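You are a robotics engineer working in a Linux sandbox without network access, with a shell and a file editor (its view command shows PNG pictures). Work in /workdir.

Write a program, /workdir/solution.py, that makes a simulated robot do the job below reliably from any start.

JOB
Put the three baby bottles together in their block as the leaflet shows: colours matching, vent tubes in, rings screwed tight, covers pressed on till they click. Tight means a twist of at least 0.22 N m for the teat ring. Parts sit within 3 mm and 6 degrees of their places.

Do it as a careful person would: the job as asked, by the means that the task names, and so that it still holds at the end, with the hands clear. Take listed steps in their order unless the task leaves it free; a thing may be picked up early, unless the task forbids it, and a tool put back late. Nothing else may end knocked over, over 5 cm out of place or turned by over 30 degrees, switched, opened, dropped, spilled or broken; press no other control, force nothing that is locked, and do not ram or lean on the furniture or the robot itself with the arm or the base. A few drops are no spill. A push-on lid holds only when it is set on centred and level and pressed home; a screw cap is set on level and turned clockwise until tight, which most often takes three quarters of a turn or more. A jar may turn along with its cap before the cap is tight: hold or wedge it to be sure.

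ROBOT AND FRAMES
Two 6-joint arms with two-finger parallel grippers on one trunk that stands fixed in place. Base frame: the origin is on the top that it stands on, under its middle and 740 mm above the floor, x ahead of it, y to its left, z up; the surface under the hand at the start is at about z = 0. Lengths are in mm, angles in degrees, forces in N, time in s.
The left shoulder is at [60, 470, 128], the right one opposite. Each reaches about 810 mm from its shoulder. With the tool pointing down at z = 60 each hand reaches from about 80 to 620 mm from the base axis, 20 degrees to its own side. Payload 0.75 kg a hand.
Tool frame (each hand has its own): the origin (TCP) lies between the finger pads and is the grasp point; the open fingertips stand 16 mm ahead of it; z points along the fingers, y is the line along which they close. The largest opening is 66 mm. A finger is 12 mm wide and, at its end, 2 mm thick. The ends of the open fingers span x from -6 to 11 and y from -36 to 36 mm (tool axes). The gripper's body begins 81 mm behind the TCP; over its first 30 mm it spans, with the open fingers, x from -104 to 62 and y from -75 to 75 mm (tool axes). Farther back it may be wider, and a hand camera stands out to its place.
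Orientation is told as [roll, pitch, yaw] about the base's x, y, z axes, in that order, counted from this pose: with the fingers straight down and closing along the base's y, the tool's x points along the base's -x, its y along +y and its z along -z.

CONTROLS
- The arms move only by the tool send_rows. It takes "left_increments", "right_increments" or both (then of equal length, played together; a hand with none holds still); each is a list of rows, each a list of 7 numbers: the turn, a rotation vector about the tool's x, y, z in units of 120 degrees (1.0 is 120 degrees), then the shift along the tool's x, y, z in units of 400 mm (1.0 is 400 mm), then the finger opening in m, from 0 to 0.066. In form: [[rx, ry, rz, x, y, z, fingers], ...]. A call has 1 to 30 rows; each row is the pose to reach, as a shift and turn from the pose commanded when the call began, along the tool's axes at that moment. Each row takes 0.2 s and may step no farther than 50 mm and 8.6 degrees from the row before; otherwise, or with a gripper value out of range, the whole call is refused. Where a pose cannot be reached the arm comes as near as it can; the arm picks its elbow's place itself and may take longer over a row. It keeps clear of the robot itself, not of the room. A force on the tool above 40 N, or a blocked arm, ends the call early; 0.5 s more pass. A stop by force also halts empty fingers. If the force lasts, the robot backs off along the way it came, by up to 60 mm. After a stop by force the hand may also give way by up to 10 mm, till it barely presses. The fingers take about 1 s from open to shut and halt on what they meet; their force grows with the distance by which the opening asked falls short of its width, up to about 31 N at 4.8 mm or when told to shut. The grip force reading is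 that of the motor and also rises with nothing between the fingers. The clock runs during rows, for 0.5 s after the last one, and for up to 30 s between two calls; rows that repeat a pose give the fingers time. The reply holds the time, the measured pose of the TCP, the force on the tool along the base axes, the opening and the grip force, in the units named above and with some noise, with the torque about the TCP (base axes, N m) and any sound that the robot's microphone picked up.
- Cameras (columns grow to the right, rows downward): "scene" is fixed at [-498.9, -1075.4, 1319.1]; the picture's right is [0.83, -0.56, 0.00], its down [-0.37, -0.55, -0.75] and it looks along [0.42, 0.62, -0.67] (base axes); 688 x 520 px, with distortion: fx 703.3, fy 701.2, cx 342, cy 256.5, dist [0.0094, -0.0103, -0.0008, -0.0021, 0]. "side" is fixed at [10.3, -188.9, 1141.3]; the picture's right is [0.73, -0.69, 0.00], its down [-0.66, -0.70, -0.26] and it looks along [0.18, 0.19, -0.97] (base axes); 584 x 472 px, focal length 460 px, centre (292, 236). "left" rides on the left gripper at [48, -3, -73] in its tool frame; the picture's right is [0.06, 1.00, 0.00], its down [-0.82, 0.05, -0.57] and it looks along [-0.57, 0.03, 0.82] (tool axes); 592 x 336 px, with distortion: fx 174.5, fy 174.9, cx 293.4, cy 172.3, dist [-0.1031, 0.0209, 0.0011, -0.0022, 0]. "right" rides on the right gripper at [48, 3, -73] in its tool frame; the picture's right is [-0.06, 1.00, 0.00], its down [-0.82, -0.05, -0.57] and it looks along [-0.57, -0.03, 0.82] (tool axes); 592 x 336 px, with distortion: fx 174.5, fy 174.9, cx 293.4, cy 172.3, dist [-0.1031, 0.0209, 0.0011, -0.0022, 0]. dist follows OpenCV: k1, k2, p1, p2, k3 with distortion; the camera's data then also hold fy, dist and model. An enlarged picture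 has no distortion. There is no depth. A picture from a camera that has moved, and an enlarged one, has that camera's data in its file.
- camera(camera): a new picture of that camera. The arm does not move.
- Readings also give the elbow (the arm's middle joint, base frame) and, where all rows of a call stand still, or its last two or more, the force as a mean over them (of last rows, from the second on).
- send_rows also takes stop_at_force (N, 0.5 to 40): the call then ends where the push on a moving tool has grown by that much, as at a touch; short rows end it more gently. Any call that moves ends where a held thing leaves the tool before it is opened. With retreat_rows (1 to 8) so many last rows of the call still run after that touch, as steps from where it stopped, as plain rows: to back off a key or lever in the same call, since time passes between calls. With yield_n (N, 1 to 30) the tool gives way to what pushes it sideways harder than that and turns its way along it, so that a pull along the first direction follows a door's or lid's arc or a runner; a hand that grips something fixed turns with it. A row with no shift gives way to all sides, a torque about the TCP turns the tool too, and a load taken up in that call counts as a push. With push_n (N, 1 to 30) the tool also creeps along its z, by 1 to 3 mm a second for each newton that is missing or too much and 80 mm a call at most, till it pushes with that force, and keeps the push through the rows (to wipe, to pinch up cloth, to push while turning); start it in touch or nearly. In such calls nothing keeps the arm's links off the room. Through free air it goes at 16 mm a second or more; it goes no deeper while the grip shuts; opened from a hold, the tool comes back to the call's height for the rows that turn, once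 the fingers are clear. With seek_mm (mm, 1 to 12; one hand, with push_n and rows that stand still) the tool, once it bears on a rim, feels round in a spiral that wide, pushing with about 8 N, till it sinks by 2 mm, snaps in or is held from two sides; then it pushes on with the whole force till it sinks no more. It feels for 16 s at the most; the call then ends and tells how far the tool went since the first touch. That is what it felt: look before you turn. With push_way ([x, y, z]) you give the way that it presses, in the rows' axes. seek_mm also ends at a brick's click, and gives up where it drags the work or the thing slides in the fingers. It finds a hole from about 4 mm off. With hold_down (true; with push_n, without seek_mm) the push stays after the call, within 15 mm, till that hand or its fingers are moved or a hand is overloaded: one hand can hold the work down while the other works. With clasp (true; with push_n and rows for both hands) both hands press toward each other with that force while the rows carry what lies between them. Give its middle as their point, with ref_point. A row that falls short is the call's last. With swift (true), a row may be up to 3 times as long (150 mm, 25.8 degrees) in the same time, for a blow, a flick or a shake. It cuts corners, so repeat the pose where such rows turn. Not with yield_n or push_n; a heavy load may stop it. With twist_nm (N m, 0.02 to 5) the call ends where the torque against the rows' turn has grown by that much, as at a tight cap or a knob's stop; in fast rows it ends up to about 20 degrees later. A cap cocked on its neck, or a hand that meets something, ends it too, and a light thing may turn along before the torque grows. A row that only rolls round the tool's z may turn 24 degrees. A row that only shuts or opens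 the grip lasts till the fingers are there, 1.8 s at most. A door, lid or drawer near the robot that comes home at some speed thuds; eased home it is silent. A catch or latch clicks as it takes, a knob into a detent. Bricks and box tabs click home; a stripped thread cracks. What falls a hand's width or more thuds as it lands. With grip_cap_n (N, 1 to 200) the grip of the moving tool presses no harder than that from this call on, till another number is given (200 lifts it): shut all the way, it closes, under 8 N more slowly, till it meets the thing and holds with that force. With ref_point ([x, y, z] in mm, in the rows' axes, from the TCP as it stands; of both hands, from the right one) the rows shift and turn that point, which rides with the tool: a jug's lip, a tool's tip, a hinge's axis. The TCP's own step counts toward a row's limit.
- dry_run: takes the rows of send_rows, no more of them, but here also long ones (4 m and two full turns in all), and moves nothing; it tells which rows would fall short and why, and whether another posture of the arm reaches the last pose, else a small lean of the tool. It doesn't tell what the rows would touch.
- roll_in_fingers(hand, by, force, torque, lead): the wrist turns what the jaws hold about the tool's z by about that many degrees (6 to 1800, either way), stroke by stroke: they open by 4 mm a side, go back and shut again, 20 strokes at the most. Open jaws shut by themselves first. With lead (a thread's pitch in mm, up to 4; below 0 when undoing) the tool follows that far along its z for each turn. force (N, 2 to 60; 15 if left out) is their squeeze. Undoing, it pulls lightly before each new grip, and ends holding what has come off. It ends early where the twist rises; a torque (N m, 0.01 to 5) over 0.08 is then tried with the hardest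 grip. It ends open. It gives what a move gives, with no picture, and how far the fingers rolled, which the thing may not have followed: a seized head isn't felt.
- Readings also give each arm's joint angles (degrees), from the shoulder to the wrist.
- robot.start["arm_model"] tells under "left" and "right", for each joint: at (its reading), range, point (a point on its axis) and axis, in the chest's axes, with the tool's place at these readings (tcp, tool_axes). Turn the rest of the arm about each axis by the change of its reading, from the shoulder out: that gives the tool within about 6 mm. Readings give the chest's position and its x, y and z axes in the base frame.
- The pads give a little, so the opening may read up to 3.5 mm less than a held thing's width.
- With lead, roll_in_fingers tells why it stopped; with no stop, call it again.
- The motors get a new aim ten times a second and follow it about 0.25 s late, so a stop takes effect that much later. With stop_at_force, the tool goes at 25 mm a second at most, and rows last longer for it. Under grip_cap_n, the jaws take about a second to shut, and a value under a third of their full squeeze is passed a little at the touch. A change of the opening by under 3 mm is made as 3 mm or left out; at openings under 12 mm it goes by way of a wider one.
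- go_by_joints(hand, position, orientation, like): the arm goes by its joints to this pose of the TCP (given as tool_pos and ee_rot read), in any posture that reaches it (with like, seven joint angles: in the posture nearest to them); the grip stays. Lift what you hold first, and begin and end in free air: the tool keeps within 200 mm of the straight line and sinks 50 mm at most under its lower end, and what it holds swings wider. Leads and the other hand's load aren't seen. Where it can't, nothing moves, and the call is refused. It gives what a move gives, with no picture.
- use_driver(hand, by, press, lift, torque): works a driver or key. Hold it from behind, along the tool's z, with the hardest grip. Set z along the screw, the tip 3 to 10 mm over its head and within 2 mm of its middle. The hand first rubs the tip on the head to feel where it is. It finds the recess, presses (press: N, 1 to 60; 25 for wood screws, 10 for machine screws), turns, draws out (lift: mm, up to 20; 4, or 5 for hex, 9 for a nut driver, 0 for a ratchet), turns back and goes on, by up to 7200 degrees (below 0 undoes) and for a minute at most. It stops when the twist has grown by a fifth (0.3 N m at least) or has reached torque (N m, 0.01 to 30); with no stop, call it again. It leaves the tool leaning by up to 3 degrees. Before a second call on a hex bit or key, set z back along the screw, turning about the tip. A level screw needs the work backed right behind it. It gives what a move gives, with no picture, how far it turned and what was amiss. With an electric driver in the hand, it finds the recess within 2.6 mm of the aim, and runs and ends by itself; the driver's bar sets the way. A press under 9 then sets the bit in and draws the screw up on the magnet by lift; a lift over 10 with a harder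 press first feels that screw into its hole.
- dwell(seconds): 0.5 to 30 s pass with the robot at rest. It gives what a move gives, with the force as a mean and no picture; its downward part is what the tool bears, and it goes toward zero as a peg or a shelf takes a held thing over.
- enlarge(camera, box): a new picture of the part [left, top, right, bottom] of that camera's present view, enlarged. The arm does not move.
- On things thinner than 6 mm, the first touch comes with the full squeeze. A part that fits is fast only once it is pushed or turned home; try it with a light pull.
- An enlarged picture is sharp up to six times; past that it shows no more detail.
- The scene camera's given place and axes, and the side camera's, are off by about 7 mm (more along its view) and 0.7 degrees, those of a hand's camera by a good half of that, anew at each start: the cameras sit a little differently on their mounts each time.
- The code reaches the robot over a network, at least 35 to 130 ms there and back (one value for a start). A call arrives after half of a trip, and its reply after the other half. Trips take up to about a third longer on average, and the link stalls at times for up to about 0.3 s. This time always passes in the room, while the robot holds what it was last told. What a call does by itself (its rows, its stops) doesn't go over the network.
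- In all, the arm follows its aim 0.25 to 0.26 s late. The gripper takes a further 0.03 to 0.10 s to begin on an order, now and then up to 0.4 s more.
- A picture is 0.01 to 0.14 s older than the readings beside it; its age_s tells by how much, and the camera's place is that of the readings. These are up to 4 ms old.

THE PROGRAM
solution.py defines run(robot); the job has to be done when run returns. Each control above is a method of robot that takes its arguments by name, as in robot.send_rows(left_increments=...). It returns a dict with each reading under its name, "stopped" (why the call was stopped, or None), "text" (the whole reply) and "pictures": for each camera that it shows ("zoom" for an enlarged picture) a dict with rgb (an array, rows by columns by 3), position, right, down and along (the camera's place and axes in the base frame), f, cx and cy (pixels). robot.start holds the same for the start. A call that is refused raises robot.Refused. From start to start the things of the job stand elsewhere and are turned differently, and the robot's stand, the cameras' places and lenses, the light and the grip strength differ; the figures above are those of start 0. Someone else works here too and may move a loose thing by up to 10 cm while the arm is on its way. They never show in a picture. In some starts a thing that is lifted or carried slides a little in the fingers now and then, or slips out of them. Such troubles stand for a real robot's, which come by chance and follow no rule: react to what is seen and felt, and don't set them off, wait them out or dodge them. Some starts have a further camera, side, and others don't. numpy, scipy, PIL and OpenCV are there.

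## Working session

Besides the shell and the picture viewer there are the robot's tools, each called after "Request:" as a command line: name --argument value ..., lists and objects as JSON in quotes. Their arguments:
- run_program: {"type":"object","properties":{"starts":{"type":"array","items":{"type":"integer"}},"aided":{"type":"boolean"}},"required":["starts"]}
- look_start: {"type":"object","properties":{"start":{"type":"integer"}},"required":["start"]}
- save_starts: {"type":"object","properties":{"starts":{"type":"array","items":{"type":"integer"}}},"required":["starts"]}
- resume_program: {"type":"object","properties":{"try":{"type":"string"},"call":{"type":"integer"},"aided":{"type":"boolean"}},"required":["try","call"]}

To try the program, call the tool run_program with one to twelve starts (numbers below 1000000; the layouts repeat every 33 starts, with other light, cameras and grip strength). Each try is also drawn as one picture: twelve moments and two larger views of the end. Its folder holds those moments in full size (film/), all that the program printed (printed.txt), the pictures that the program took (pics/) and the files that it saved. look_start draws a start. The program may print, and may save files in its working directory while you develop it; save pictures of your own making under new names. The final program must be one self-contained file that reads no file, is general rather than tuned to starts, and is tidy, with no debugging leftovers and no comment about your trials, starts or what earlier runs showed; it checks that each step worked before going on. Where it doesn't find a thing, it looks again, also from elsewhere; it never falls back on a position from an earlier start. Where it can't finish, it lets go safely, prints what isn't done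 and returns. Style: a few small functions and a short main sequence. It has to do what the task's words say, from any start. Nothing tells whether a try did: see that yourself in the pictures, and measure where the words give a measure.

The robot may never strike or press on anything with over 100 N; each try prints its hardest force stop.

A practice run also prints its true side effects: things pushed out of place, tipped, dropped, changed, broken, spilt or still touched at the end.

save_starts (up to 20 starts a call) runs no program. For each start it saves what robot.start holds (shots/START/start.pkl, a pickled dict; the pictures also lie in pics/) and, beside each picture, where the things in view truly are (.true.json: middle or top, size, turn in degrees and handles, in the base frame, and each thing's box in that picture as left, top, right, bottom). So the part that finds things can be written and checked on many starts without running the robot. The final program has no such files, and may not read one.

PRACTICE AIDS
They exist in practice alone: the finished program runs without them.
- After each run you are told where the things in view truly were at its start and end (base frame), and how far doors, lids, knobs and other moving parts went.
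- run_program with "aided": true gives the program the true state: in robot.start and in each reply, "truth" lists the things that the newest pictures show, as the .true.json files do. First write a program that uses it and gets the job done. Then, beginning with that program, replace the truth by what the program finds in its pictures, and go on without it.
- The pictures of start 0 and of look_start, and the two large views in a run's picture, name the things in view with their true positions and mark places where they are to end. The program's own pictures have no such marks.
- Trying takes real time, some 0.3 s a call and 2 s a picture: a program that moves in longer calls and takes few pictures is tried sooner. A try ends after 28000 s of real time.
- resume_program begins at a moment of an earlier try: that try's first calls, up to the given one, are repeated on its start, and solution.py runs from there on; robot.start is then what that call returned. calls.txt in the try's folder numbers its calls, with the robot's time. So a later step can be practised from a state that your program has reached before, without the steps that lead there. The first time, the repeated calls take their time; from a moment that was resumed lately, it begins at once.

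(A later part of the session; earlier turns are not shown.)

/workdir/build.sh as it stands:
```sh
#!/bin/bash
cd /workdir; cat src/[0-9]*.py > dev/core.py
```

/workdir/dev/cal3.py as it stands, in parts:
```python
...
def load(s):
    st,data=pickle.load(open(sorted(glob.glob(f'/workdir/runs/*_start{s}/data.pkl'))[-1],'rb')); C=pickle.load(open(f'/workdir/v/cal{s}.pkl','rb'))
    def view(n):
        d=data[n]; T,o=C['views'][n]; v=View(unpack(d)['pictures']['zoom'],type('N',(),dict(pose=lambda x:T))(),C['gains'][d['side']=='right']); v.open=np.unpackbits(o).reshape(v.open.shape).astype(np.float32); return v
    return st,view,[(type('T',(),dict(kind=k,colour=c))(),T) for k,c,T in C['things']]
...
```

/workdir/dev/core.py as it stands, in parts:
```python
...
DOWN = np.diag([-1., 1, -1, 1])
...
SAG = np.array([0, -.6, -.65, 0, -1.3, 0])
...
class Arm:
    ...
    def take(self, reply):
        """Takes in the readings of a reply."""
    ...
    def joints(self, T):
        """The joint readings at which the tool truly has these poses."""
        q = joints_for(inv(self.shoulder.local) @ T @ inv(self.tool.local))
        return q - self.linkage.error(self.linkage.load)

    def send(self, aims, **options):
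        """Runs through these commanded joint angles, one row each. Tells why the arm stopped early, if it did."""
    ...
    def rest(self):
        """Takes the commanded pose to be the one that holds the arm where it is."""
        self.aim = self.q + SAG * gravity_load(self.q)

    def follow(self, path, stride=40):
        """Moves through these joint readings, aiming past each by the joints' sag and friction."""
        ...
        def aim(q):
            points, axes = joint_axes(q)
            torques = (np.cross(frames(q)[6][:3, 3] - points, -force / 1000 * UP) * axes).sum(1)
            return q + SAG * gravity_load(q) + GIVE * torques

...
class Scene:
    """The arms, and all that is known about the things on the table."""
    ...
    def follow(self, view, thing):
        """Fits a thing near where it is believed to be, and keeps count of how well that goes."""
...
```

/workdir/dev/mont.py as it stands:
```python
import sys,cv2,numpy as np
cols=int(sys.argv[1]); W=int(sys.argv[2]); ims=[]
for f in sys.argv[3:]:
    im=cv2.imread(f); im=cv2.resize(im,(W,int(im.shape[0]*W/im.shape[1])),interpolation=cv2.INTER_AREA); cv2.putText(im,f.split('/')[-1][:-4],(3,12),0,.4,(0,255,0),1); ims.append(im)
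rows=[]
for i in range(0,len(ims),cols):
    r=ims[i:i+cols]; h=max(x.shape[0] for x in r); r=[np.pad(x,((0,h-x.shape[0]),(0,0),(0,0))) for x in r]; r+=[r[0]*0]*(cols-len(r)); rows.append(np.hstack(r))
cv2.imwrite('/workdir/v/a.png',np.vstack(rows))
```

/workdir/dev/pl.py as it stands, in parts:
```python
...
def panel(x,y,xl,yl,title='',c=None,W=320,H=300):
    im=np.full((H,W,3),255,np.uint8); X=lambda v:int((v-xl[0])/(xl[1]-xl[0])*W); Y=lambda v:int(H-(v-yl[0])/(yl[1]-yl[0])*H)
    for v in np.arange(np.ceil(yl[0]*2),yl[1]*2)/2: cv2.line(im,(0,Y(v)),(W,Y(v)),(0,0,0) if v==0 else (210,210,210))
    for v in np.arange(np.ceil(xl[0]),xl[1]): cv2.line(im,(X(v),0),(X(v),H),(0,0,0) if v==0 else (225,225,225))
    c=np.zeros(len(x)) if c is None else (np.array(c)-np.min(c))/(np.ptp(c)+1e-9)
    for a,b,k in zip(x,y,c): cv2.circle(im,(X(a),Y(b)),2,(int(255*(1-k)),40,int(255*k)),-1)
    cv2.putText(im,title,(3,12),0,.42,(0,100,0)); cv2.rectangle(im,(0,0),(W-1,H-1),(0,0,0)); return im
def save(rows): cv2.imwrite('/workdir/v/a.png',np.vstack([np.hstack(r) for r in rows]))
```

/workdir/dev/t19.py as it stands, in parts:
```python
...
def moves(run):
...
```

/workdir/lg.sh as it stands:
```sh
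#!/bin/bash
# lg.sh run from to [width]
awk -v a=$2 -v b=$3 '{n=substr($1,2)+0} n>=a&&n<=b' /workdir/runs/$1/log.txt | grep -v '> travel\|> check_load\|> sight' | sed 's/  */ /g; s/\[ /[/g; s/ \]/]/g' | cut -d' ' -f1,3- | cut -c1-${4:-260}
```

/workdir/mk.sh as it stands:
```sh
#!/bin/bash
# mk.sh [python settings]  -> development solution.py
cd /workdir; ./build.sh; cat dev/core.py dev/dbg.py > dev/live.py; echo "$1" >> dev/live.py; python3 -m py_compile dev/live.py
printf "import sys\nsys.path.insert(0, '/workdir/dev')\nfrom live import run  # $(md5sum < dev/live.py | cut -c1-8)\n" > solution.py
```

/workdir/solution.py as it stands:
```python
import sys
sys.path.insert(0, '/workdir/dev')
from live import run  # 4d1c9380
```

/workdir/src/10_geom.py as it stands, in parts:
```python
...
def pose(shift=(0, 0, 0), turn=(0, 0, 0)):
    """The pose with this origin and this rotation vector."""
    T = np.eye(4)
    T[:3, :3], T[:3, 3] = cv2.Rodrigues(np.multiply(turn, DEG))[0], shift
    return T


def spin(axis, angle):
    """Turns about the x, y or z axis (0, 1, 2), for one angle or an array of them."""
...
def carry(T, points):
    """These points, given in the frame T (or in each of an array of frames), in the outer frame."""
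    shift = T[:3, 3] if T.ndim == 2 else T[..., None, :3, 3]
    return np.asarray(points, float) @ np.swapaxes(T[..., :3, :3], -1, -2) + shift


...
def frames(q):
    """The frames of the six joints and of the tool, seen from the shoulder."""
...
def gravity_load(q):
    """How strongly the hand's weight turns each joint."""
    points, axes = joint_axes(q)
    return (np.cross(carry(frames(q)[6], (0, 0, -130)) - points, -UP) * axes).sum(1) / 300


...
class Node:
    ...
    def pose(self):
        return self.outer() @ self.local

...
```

View /workdir/v/a.png

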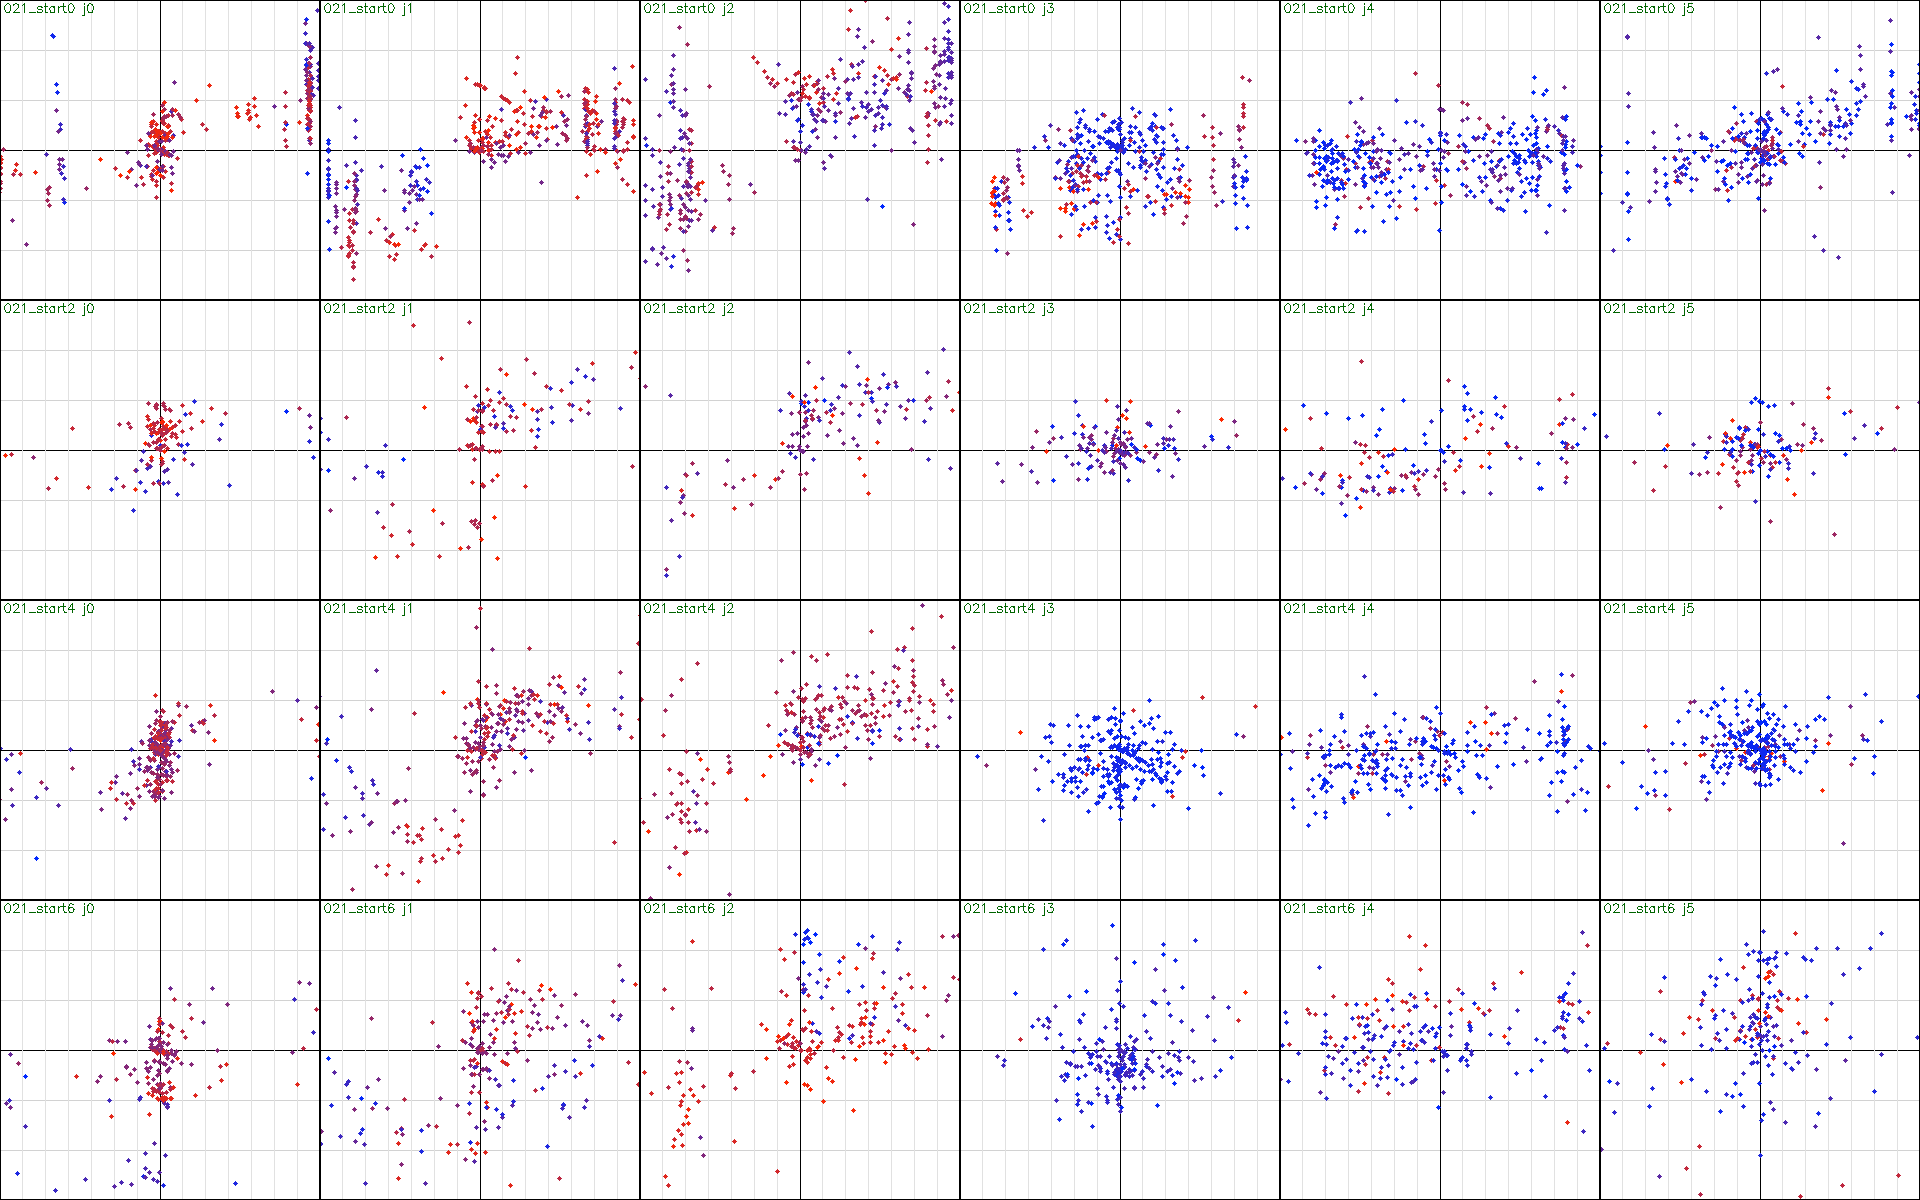

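```bash
cd /workdir/dev; cat > t21.py <<'E'
from rp import *; from pl import *
M=pickle.load(open('/tmp/moves.pkl','rb'))
np.set_printoptions(precision=2)
for m in M['021_start0']:
    if 53<=m['n']<=74 : print(m['n'],len(m['aims']),'da',m['aims'][-1]-m['a0'],'dq',m['q']-m['q0'],'lag',m['aims'][-1]-m['q']-SAG*m['load'],m['F'].round())
rows=[]
for r,side in [('021_start4','right'),('021_start6','right')]:
    L=[m for m in M[r] if m['side']==side]
    for j in (0,3,4):
        dq=np.array([m['q'][j]-m['q0'][j] for m in L]); lag=np.array([m['aims'][-1][j]-m['q'][j]-SAG[j]*m['load'][j] for m in L])
        rows.append([panel(np.arange(len(L))/20,lag,(0,len(L)/20),(-1.5,1.5),'%s j%d'%(r,j),np.tanh(dq*8),W=1500,H=180)])
save(rows)
E
python3 t21.py | sed 's/  */ /g'
```

```text
53 28 da [-56.31 -23.45 11.98 -9.88 4. 128.86] dq [-55.66 -22.91 10.99 -9.95 4.17 128.01] lag [-0.16 -0.27 0.36 -0.18 -0.03 0.58] [4. 1. 5.]
54 13 da [-52.8 34.43 -7.67 0.16 -26.82 2.05] dq [-52.6 34.12 -7.34 -0.29 -26.72 2.69] lag [-0.24 0.48 -0.82 0.14 0.1 0.26] [-5. 6. -3.]
56 3 da [ 0.22 1.68 6.26 0.14 -6.74 -0.75] dq [-0.02 1.78 4.85 0.05 -6.33 -0. ] lag [ 0. 0.38 0.58 0.23 -0.31 -0.49] [ 0. -0. 4.]
58 2 da [ 0.14 0.73 1.98 0.07 -2.74 0.34] dq [-0.03 0.9 1.86 0.08 -2.75 -0.06] lag [ 0.17 0.21 0.69 0.23 -0.29 -0.09] [ 0. -1. 3.]
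59 1 da [0. 0. 0. 0.25 0.35 0. ] dq [-0.02 0.03 0.42 0.1 -0.05 -0.05] lag [ 0.19 0.18 0.27 0.38 0.1 -0.04] [ 1. -3. 3.]
60 1 da [ 0. -0. -0. 0.19 -0.62 0. ] dq [ 0.01 0.1 -0.1 0.21 0.01 0.04] lag [ 0.18 0.09 0.37 0.35 -0.52 -0.08] [-2. 2. 1.]
61 1 da [-0. -0. -0. -0.07 -0.28 -0. ] dq [-0. -0.01 0.07 0.32 -0.56 0.01] lag [ 0.18 0.09 0.3 -0.04 -0.24 -0.09] [-2. 2. 1.]
62 1 da [-0.37 0.21 0.63 0. -0.69 -0.26] dq [ 0. -0. 0.51 -0.1 -0.92 -0.24] lag [-0.19 0.3 0.41 0.06 -0.01 -0.1 ] [ 2. -1. 4.]
63 1 da [-0. 0. 0. -0.39 0.45 -0. ] dq [ 0.03 0.13 -0.07 -0.33 0.33 0.03] lag [-0.22 0.17 0.48 -0. 0.11 -0.13] [1. 1. 2.]
64 1 da [-0. -0. 0. -0. 0. -0.] dq [-0.06 -0.28 -0.02 0.01 0.09 -0.16] lag [-0.16 0.45 0.5 -0.01 0.03 0.03] [-2. 3. 6.]
65 5 da [ 0.01 -3.4 -8.16 -0. 9.97 0.01] dq [ 0.02 -1.99 -7.32 -0.04 10.01 0.12] lag [-0.17 -0.96 -0.32 0.03 -0.03 -0.08] [-0. 1. -5.]
67 11 da [-26.18 3.94 -5.38 -0.18 1.53 -3.29] dq [-26.21 3.5 -6.75 -0.29 2.12 -3.13] lag [-0.14 -0.47 1.05 0.14 -0.61 -0.24] [ 2. -6. 2.]
69 3 da [ 0.38 1.02 3.59 0.02 -3.8 0.48] dq [-0.02 0.25 3.88 -0.03 -4.03 0.04] lag [ 0.26 0.29 0.75 0.19 -0.38 0.21] [ 0. -2. 3.]
71 1 da [ 0. -0. -0. 0.14 -0.59 0. ] dq [-0.03 0.16 0.08 0.33 -0.52 -0.08] lag [ 0.28 0.13 0.67 0.01 -0.45 0.29] [-1. -1. 2.]
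72 1 da [0. 0. 0. 0.03 0.52 0. ] dq [ 0.02 0.01 0.29 -0.01 -0.2 0.03] lag [0.26 0.11 0.37 0.05 0.28 0.26] [ 1. -4. 2.]
73 1 da [ 0.01 0.03 0.32 -0. -0.73 0.01] dq [ 0.04 0.07 0.09 -0.01 -0.06 0.04] lag [ 0.23 0.07 0.6 0.06 -0.39 0.23] [-1. 1. 2.]
74 2 da [-0.02 0.85 1.7 0. -2.27 -0.02] dq [-0.04 0.34 1.21 0.01 -1.85 0.02] lag [ 0.25 0.59 1.09 0.05 -0.81 0.19] [-2. -3. 12.]
```

View /workdir/v/a.png

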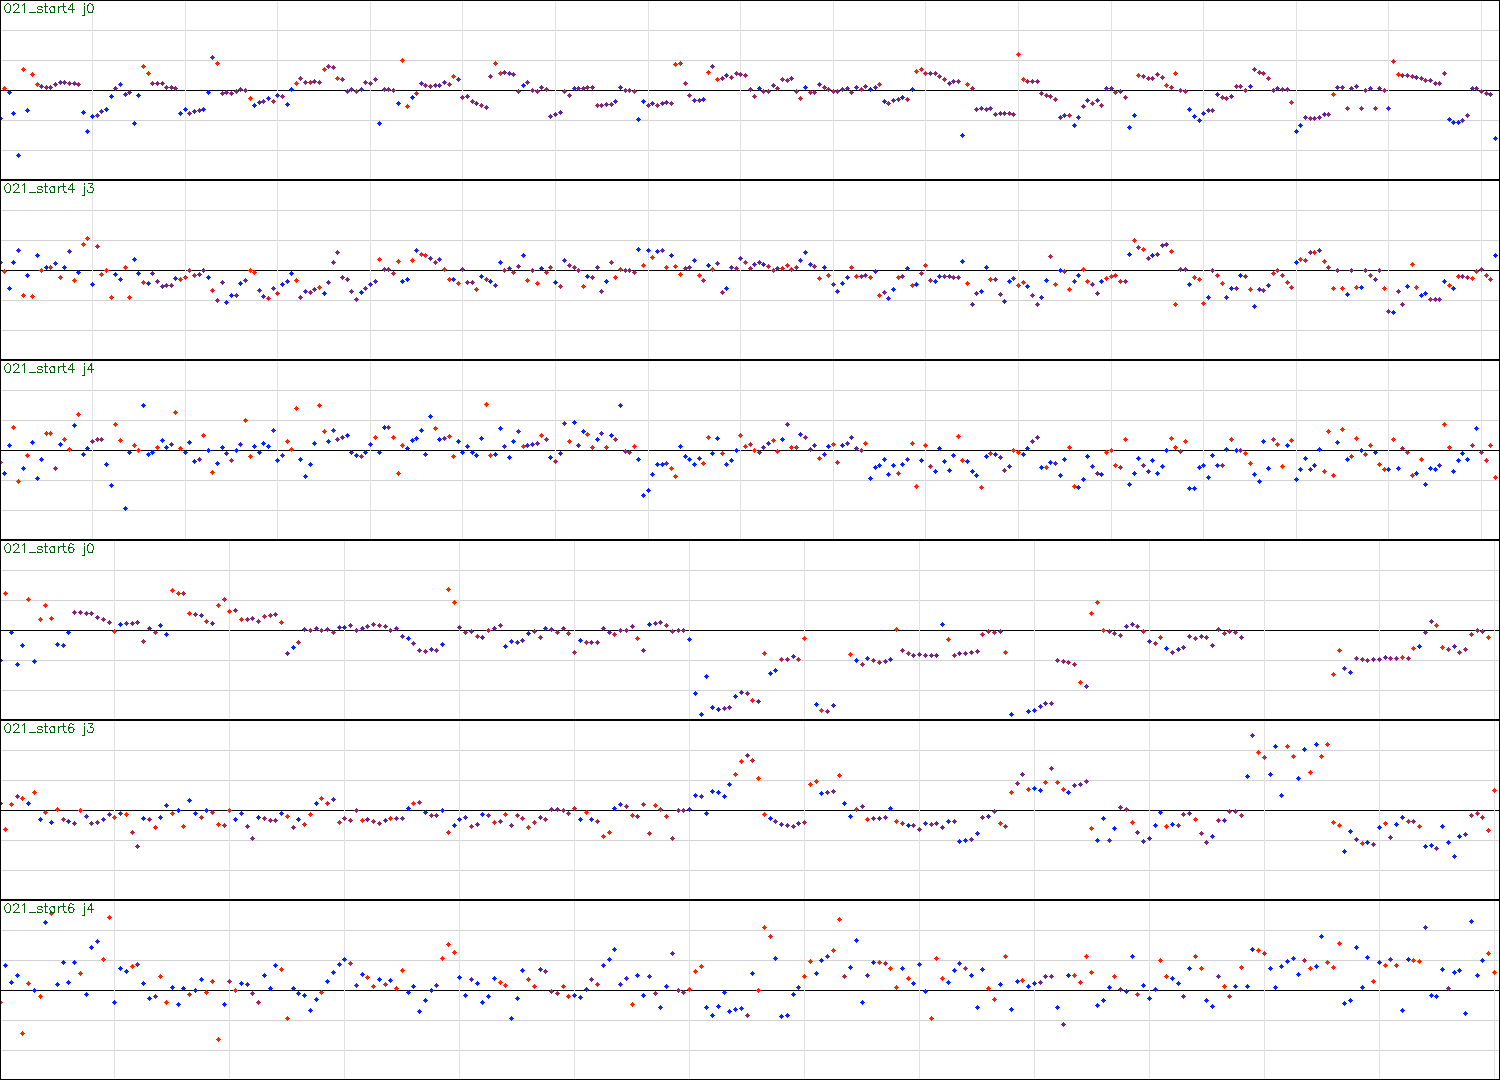

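```bash
cd /workdir; grep -h "torque grew" runs/021_start6/log.txt | head -2 | cut -c1-330; python3 - <<'E'
import pickle
st,rec,ev=pickle.load(open('/workdir/runs/021_start6/rec.pkl','rb'))
print([r[2]['stopped'] for r in rec if r[2]['stopped']][0])
E
cat > /tmp/exp.py <<'E'
def real_run(robot):
    S=Scene(robot); a=S.arms[1]; rng=np.random.default_rng(1); out=[]
    def dith(n,hold,amp):
        return np.repeat([amp*(1-i/n)*(-1)**i for i in range(n)]+[0],hold)[:,None]*np.array([.4,.9,.8,.4,.5,.5])
    P=dict(none=np.zeros((0,6)),hold5=np.zeros((5,6)),d8x1=dith(8,1,1.5),d8x1b=dith(8,1,2.5),d14x1=dith(14,1,2),d6x2=dith(6,2,1.5),d10x2=dith(10,2,1.5))
    a.follow([a.joints(pose((330,-330,330))@spin(2,25)@DOWN)]); a.rest(); home=a.aim.copy()
    for nm,pat in P.items():
        for k in range(7):
            away=home+rng.choice([-1,1],6)*1.6
            a.send([away,away,away,(away+home)/2,home]+list(home+pat)); q1=a.q.copy(); a.take(robot.dwell(seconds=1.0)); out.append((nm,away-home,q1-home,a.q-home))
    pickle.dump((home,out),open('exp.pkl','wb'))
E
./mk.sh "$(cat /tmp/exp.py)"
```

```text
#337 410s   . r30 p[ 106.9 -120.7  141.2] F[0 2 2] Tz-0.09 gap40.7 {'twist_nm': 0.27} stopped in row 7 (right hand): the torque grew by the amount asked; the commanded pose is now the measured one
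#381 476s   . l30 p[119.2 -32.6 137.5] F[ 2 -1  0] Tz-0.07 gap41.0 {'twist_nm': 0.27} stopped in row 19 (left hand): the torque grew by the amount asked; the commanded pose is now the measured one
stopped in row 7 (right hand): the torque grew by the amount asked; the commanded pose is now the measured one
```

Request:
run_program --starts '[0,6]' --aided true

```text
start 0: the program ran to its end; ended at 90 s after 44 calls; force stops 0; side effects: none; picture: runs/022_start0/film.png
truly, at the start (base frame, mm): bottle block middle [163.0, 148.0, 15.0], turned -105.0 degrees; vented bottle middle [247.0, 561.0, 56.0], turned -42.0 degrees; vent tube middle [475.0, 453.0, 43.0], turned 106.0 degrees; vented bottle middle [300.0, 356.0, 56.0], turned 87.0 degrees; vent tube middle [504.0, 371.0, 43.0], turned 109.0 degrees; vented bottle middle [298.0, 153.0, 56.0], turned 23.0 degrees; vent tube middle [193.0, 452.0, 12.0], turned 3.0 degrees; teat ring middle [142.0, -305.0, 27.0], turned 116.0 degrees; teat cover middle [306.0, 34.0, 25.0], turned -129.0 degrees; teat ring middle [149.0, -198.0, 27.0], turned 139.0 degrees; teat cover middle [375.0, -170.0, 25.0], turned 53.0 degrees; teat ring middle [379.0, 181.0, 27.0], turned 176.0 degrees; teat cover middle [294.0, -383.0, 25.0], turned 172.0 degrees; tube stand middle [420.0, 444.0, 42.0], turned -96.0 degrees; bottle leaflet middle [586.0, 87.0, 133.0], turned -83.0 degrees; milk filters box middle [725.0, -740.0, 80.0], turned -83.0 degrees
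truly, at the end (base frame, mm): bottle block middle [163.0, 148.0, 15.0], turned -105.0 degrees; vented bottle middle [247.0, 561.0, 56.0], turned -42.0 degrees; vent tube middle [475.0, 453.0, 43.0], turned 106.0 degrees; vented bottle middle [300.0, 356.0, 56.0], turned 87.0 degrees; vent tube middle [504.0, 371.0, 43.0], turned 109.0 degrees; vented bottle middle [298.0, 153.0, 56.0], turned 23.0 degrees; vent tube middle [193.0, 452.0, 12.0], turned 3.0 degrees; teat ring middle [142.0, -305.0, 27.0], turned 116.0 degrees; teat cover middle [306.0, 34.0, 25.0], turned -129.0 degrees; teat ring middle [149.0, -198.0, 27.0], turned 139.0 degrees; teat cover middle [375.0, -170.0, 25.0], turned 53.0 degrees; teat ring middle [379.0, 181.0, 27.0], turned 176.0 degrees; teat cover middle [294.0, -383.0, 25.0], turned 172.0 degrees; tube stand middle [420.0, 444.0, 42.0], turned -96.0 degrees; bottle leaflet middle [586.0, 87.0, 133.0], turned -83.0 degrees
, line 665, in send
    reply = self.robot.send_rows(**{self.side + '_increments': np.array(rows).tolist()}, **options)
  File "/workdir/dev/live.py", line 1621, in f
    r=getattr(s.robot,nm)(**k); D.n+=1; D.clock=r.get('clock',D.clock); D.last=r
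           ~~~~~~~~~~~~^^
Refused: row 7 steps farther than a row can; nothing moved

calls 43 clock 90 real 105 steps 0 troubles 0

start 6: the program ran to its end; ended at 87 s after 44 calls; force stops 0; side effects: none; picture: runs/022_start6/film.png
truly, at the start (base frame, mm): bottle block middle [119.0, -30.0, 15.0], turned 90.0 degrees; vented bottle middle [184.0, 315.0, 56.0], turned -118.0 degrees; vent tube middle [202.0, 208.0, 43.0], turned -68.0 degrees; vented bottle middle [52.0, 169.0, 56.0], turned 11.0 degrees; vent tube middle [317.0, 62.0, 43.0], turned 153.0 degrees; vented bottle middle [-31.0, 297.0, 56.0], turned -95.0 degrees; vent tube middle [306.0, 381.0, 12.0], turned 117.0 degrees; teat ring middle [261.0, -148.0, 27.0], turned -179.0 degrees; teat cover middle [187.0, -283.0, 25.0], turned 166.0 degrees; teat ring middle [317.0, -292.0, 27.0], turned -95.0 degrees; teat cover middle [327.0, -465.0, 25.0], turned 99.0 degrees; teat ring middle [291.0, -578.0, 27.0], turned 114.0 degrees; teat cover middle [202.0, -530.0, 25.0], turned 111.0 degrees; bottle leaflet middle [488.0, 25.0, 133.0], turned -86.0 degrees; tube stand middle [305.0, 230.0, 42.0], turned -90.0 degrees
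truly, at the end (base frame, mm): bottle block middle [119.0, -30.0, 15.0], turned 90.0 degrees; vented bottle middle [184.0, 315.0, 56.0], turned -118.0 degrees; vent tube middle [202.0, 208.0, 43.0], turned -68.0 degrees; vented bottle middle [52.0, 169.0, 56.0], turned 11.0 degrees; vent tube middle [317.0, 62.0, 43.0], turned 153.0 degrees; vented bottle middle [-31.0, 297.0, 56.0], turned -95.0 degrees; vent tube middle [306.0, 381.0, 12.0], turned 117.0 degrees; teat ring middle [261.0, -148.0, 27.0], turned -179.0 degrees; teat cover middle [187.0, -283.0, 25.0], turned 166.0 degrees; teat ring middle [317.0, -292.0, 27.0], turned -95.0 degrees; teat cover middle [327.0, -465.0, 25.0], turned 99.0 degrees; teat ring middle [291.0, -578.0, 27.0], turned 114.0 degrees; teat cover middle [202.0, -530.0, 25.0], turned 111.0 degrees; bottle leaflet middle [488.0, 25.0, 133.0], turned -86.0 degrees; tube stand middle [305.0, 230.0, 42.0], turned -90.0 degrees
, line 665, in send
    reply = self.robot.send_rows(**{self.side + '_increments': np.array(rows).tolist()}, **options)
  File "/workdir/dev/live.py", line 1621, in f
    r=getattr(s.robot,nm)(**k); D.n+=1; D.clock=r.get('clock',D.clock); D.last=r
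           ~~~~~~~~~~~~^^
Refused: row 7 steps farther than a row can; nothing moved

calls 43 clock 86 real 99 steps 0 troubles 0
```

```bash
cd /workdir/dev; cat > t22.py <<'E'
from rp import *
np.set_printoptions(precision=2)
for f in sorted(glob.glob('/workdir/runs/%s_start*/exp.pkl'%sys.argv[1])):
    home,out=pickle.load(open(f,'rb')); print(f,'sag',SAG*gravity_load(home))
    for nm in dict.fromkeys(o[0] for o in out):
        A,Q1,Q2=(np.array([o[i] for o in out if o[0]==nm]) for i in (1,2,3))
        P=lambda Q:carry(frames(home+Q)[6],[(0,0,114)])[:,0].std(0)
        print('%6s'%nm,'sd',Q1.std(0),P(Q1),'later',Q2.std(0),P(Q2),'mean',Q2.mean(0),'creep',np.abs(Q2-Q1).mean(0))
E
python3 t22.py 022 | sed 's/  */ /g'
```

```text
(no output)
```

```bash
cd /workdir; sed -i 's/d8x1=dith(8,1,1.5),d8x1b=dith(8,1,2.5),d14x1=dith(14,1,2),d6x2=dith(6,2,1.5),d10x2=dith(10,2,1.5)/d8x1=dith(8,1,1),d8x1b=dith(8,1,1.6),d14x1=dith(14,1,1.5),d6x2=dith(6,2,1),d10x2=dith(10,2,1.2)/; s/\[.4,.9,.8,.4,.5,.5\]/[.4,.9,-.8,.4,.5,.5]/' /tmp/exp.py; ./mk.sh "$(cat /tmp/exp.py)"
```

```text
(no output)
```

Request:
run_program --starts '[0]' --aided true

```text
start 0: the program ran to its end; ended at 265 s after 99 calls; force stops 0; side effects: none; picture: runs/023_start0/film.png
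truly, at the start (base frame, mm): bottle block middle [163.0, 148.0, 15.0], turned -105.0 degrees; vented bottle middle [247.0, 561.0, 56.0], turned -42.0 degrees; vent tube middle [475.0, 453.0, 43.0], turned 106.0 degrees; vented bottle middle [300.0, 356.0, 56.0], turned 87.0 degrees; vent tube middle [504.0, 371.0, 43.0], turned 109.0 degrees; vented bottle middle [298.0, 153.0, 56.0], turned 23.0 degrees; vent tube middle [193.0, 452.0, 12.0], turned 3.0 degrees; teat ring middle [142.0, -305.0, 27.0], turned 116.0 degrees; teat cover middle [306.0, 34.0, 25.0], turned -129.0 degrees; teat ring middle [149.0, -198.0, 27.0], turned 139.0 degrees; teat cover middle [375.0, -170.0, 25.0], turned 53.0 degrees; teat ring middle [379.0, 181.0, 27.0], turned 176.0 degrees; teat cover middle [294.0, -383.0, 25.0], turned 172.0 degrees; tube stand middle [420.0, 444.0, 42.0], turned -96.0 degrees; bottle leaflet middle [586.0, 87.0, 133.0], turned -83.0 degrees; milk filters box middle [725.0, -740.0, 80.0], turned -83.0 degrees
truly, at the end (base frame, mm): bottle block middle [163.0, 148.0, 15.0], turned -105.0 degrees; vented bottle middle [247.0, 561.0, 56.0], turned -42.0 degrees; vent tube middle [475.0, 453.0, 43.0], turned 106.0 degrees; vented bottle middle [300.0, 356.0, 56.0], turned 87.0 degrees; vent tube middle [504.0, 371.0, 43.0], turned 109.0 degrees; vented bottle middle [298.0, 153.0, 56.0], turned 23.0 degrees; vent tube middle [193.0, 452.0, 12.0], turned 3.0 degrees; teat ring middle [142.0, -305.0, 27.0], turned 116.0 degrees; teat cover middle [306.0, 34.0, 25.0], turned -129.0 degrees; teat ring middle [149.0, -198.0, 27.0], turned 139.0 degrees; teat cover middle [375.0, -170.0, 25.0], turned 53.0 degrees; teat ring middle [379.0, 181.0, 27.0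], turned 176.0 degrees; teat cover middle [294.0, -383.0, 25.0], turned 172.0 degrees; tube stand middle [420.0, 444.0, 42.0], turned -96.0 degrees; bottle leaflet middle [586.0, 87.0, 133.0], turned -83.0 degrees
calls 99 clock 265 real 301 steps 0 troubles 0
```

```bash
cd /workdir/dev; python3 t22.py 023 | sed 's/  */ /g'
```

```text
/workdir/runs/023_start0/exp.pkl sag [ 0. -0.6 -0.61 -0. -0. 0. ]
 none sd [0.32 0.48 0.52 0.2 0.17 0.48] [1.97 1.97 2.44] later [0.3 0.42 0.44 0.16 0.16 0.41] [1.81 1.63 2.04] mean [ 0.4 0.34 -0.1 -0.05 0.09 0.42] creep [0.04 0.06 0.08 0.06 0.07 0.07]
 hold5 sd [0.43 0.47 0.33 0.15 0.22 0.37] [2.1 2.28 1.98] later [0.41 0.46 0.3 0.15 0.2 0.36] [1.9 2.15 1.84] mean [ 0.24 0.39 -0.32 -0.02 0.07 0.62] creep [0.02 0.03 0.05 0. 0.05 0.04]
 d8x1 sd [0.1 0.07 0.14 0.05 0.09 0.08] [0.78 0.3 0.72] later [0.09 0.05 0.11 0.05 0.06 0.08] [0.73 0.23 0.61] mean [ 0.51 0.4 -0.05 -0.11 0.14 0.48] creep [0.01 0.04 0.05 0. 0.05 0.01]
 d8x1b sd [0.1 0.09 0.13 0.05 0.12 0.1 ] [0.45 0.59 0.4 ] later [0.09 0.08 0.12 0.05 0.12 0.09] [0.45 0.56 0.37] mean [ 0.51 0.39 -0.1 -0.1 0.08 0.37] creep [0.03 0.01 0.03 0.03 0.01 0.02]
 d14x1 sd [0.11 0.1 0.11 0.05 0.1 0.08] [0.47 0.74 0.36] later [0.11 0.1 0.1 0.05 0.1 0.1 ] [0.47 0.7 0.37] mean [ 0.5 0.35 -0.06 -0.08 0.1 0.43] creep [0.01 0.02 0.04 0. 0.03 0.02]
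 d6x2 sd [0.09 0.12 0.13 0.14 0.09 0.13] [0.74 0.34 0.55] later [0.09 0.11 0.12 0.13 0.07 0.14] [0.6 0.36 0.52] mean [ 0.39 0.37 -0.04 -0.11 0. 0.33] creep [0.01 0.02 0.02 0. 0.04 0.01]
 d10x2 sd [0.05 0.07 0.12 0.1 0.16 0.13] [0.57 0.65 0.4 ] later [0.06 0.06 0.12 0.11 0.15 0.12] [0.53 0.62 0.43] mean [ 0.49 0.34 -0.06 -0.13 0. 0.41] creep [0.01 0.01 0.02 0. 0.02 0.01]
```

```bash
cd /workdir; ./lg.sh 021_start5 190 204 300; echo; ./lg.sh 021_start4 551 562 330;  python3 dev/mont.py 3 640 runs/021_start5/o0199.jpg runs/021_start5/o0203.jpg runs/021_start4/o0556.jpg runs/021_start4/o0603.jpg runs/021_start2/o0538.jpg runs/021_start4/o0275.jpg runs/021_start6/o0466.jpg
```

```text
#190 look r 
#191 . r3 p[115.6 102.8 46.8] F[-1 -10 1] Tz-0.12 gap27.0 
#192 look r 
#193 . r2 p[120.4 110.5 33.2] F[-1 -12 1] Tz-0.06 gap27.0 
#194 . r1 p[119.3 111.5 33.3] F[-2 -11 1] Tz-0.04 gap27.0 
#195 . r1 p[120.6 110. 32.9] F[0 -5 1] Tz-0.04 gap27.0 
#196 . r1 p[120.3 109.8 32.7] F[-1 -6 0] Tz0.07 gap27.0 
#196 trim [-0.7 -0.8 1.1] -> [-0.4 -0. 1.6]
#197 . r1 p[120.3 111.7 29.6] F[-1 -11 1] Tz-0.09 gap27.0 
#197 trim [0.6 0.4 -1.9] -> [0.6 0.4 -1.9]
#198 . r1 p[120.4 113.5 30.1] F[-1 -6 2] Tz0.03 gap12.2 {'grip_cap_n': 18} 
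#199 . r5 p[120.9 113.3 77.5] F[-1 1 -5] Tz-0.04 gap12.2 
#200 look r tube1 0.79 v0.4 s1.2 [-68.7 -0.4 53.] ax[49.5 -0.5] e[-5 0 0] t78/78
#200 > put right bottleG [0. 0. 41.5]t0 [280.2 -7.6 135.1]t59
#201 . r20 p[279.7 -5.3 220.7] F[-8 -10 -3] Tz0.11 gap12.2 
#202 look r bottleG 0.51 v0.6 s0.5 [-94.7 -0.1 7.9] ax[0. -0.] e[-5 0 0] t0/0; -tube1 0.44 v0.4 s0.7 [-68.7 -0.4 53.] ax[49.5 -0.5] e[-4 0 0] t1/2
#203 look r bottleG 0.52 v0.6 s0.1 [-94.6 -0.1 7.9] ax[0. -0.] e[-5 0 0] t0/0; -tube1 0.46 v0.4 s0.7 [-68.7 -0.4 53.] ax[49.5 -0.5] e[-4 0 0] t1/2
#203 !! TROUBLE a tube has slipped
#203 > recover 
#204 . r3 p[280. -4.8 218.1] F[4 4 1] Tz-0.07 gap12.2 

#551 . r1 p[353.9 -514.9 29.1] F[1 -1 3] Tz0.09 gap66.0 
#551 trim [0.9 0.3 -0.] -> [0.6 0.1 1.1]
#552 . r1 p[353.8 -514.2 28.4] F[2 -2 3] Tz-0.07 gap46.3 {'grip_cap_n': 16} 
#553 . r4 p[352.5 -514.1 80.7] F[0 0 -4] Tz-0.01 gap46.3 
#554 look r cover2 0.79 v0.6 s1.3 [1.5 0.1 28.4] ax[-0.9 -0.1] e[-6 -3 0] t1/0
#554 > put right ringP [0. 0. 11.]t0 [154.8 -23.1 148.6]t1
#555 . r22 p[148.7 -12.8 208.6] F[-2 -10 -4] Tz-0.08 gap46.1 
#556 look r -bottleP 0.00 v0.1 s0.0 [94.7 0.6 8.4] ax[0.2 0.] e[-3 -1 1] t0/0; ringP 0.71 v0.5 s1.0 [0.5 -0.7 100.5] ax[0. -0.] e[-2 -1 1] t0/0; -tube1 0.00 v0.0 s0.0 [-0.5 -0.6 41.3] ax[0.1 0.1] e[-3 -3 0] t0/0; -cover2 0.47 v0.6 s1.1 [1.5 0.1 28.4] ax[-0.9 -0.1] e[-1 0 -1] t1/1
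#557 look r -bottleP 0.00 v0.1 s0.0 [94.8 0.6 8.4] ax[0.2 0.] e[-3 -1 1] t0/0; ringP 0.72 v0.5 s0.8 [0.6 -0.8 100.6] ax[0. -0.] e[-2 -1 1] t0/0; -tube1 0.00 v0.0 s0.0 [-0.5 -0.6 41.3] ax[0.1 0.1] e[-3 -3 0] t0/0; -cover2 0.49 v0.7 s1.0 [1.5 0.1 28.4] ax[-0.9 -0.1] e[-1 -1 -1] t1/1
#557 !! TROUBLE a cover has slipped
#557 > recover 
#558 . r3 p[148.7 -12.7 208.7] F[-1 -5 -2] Tz-0.07 gap46.1 
#559 . r2 p[148.5 -12.4 238.3] F[-1 -11 -5] Tz0.08 gap46.1 
#559 > locate 
#559 > survey 0
#559 > install cover2 ringO
#559 > put right ringO [0. 0. 11.]t0 [203.3 -104.2 148.1]t1
#560 . r5 p[201.6 -90.3 206.4] F[2 9 3] Tz-0.09 gap46.1 
#561 look r block 0.65 v0.5 s0.3 [203.1 -105.5 0.3] e[-2 -2 0] t0/0; -bottleO 0.00 v0.1 s0.0 [0.1 -0.1 8.1] ax[0.1 0.1] e[-3 -1 0] t0/0; ringO 0.66 v0.5 s0.3 [0. -0.3 100.4] ax[0. -0.] e[-3 -1 0] t0/0; -tube2 0.00 v0.0 s0.0 [-0.6 -1. 41.5] ax[0. -0.] e[-2 0 0] t0/0; cover2 0.65 v0.6 s0.6 [1.1 0. 30.8] ax[-1.2 0.2] e[-2 -1 -3] t1
#562 . r1 p[200.9 -94.9 210.7] F[3 8 2] Tz-0.09 gap46.1 [ WARN:0@0.015] global loadsave.cpp:275 findDecoder imread_('runs/021_start5/o0199.jpg'): can't open/read file: check file path/integrity
Traceback (most recent call last):
  File "/workdir/dev/mont.py", line 4, in <module>
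    im=cv2.imread(f); im=cv2.resize(im,(W,int(im.shape[0]*W/im.shape[1])),interpolation=cv2.INTER_AREA); cv2.putText(im,f.split('/')[-1][:-4],(3,12),0,.4,(0,255,0),1); ims.append(im)
                                              ^^^^^^^^
AttributeError: 'NoneType' object has no attribute 'shape'
```

```bash
cd /workdir; python3 dev/mont.py 2 888 runs/021_start5/o0203.jpg runs/021_start4/o0556.jpg runs/021_start4/o0603.jpg runs/021_start2/o0538.jpg runs/021_start4/o0275.jpg runs/021_start6/o0466.jpg
```

```text
(no output)
```

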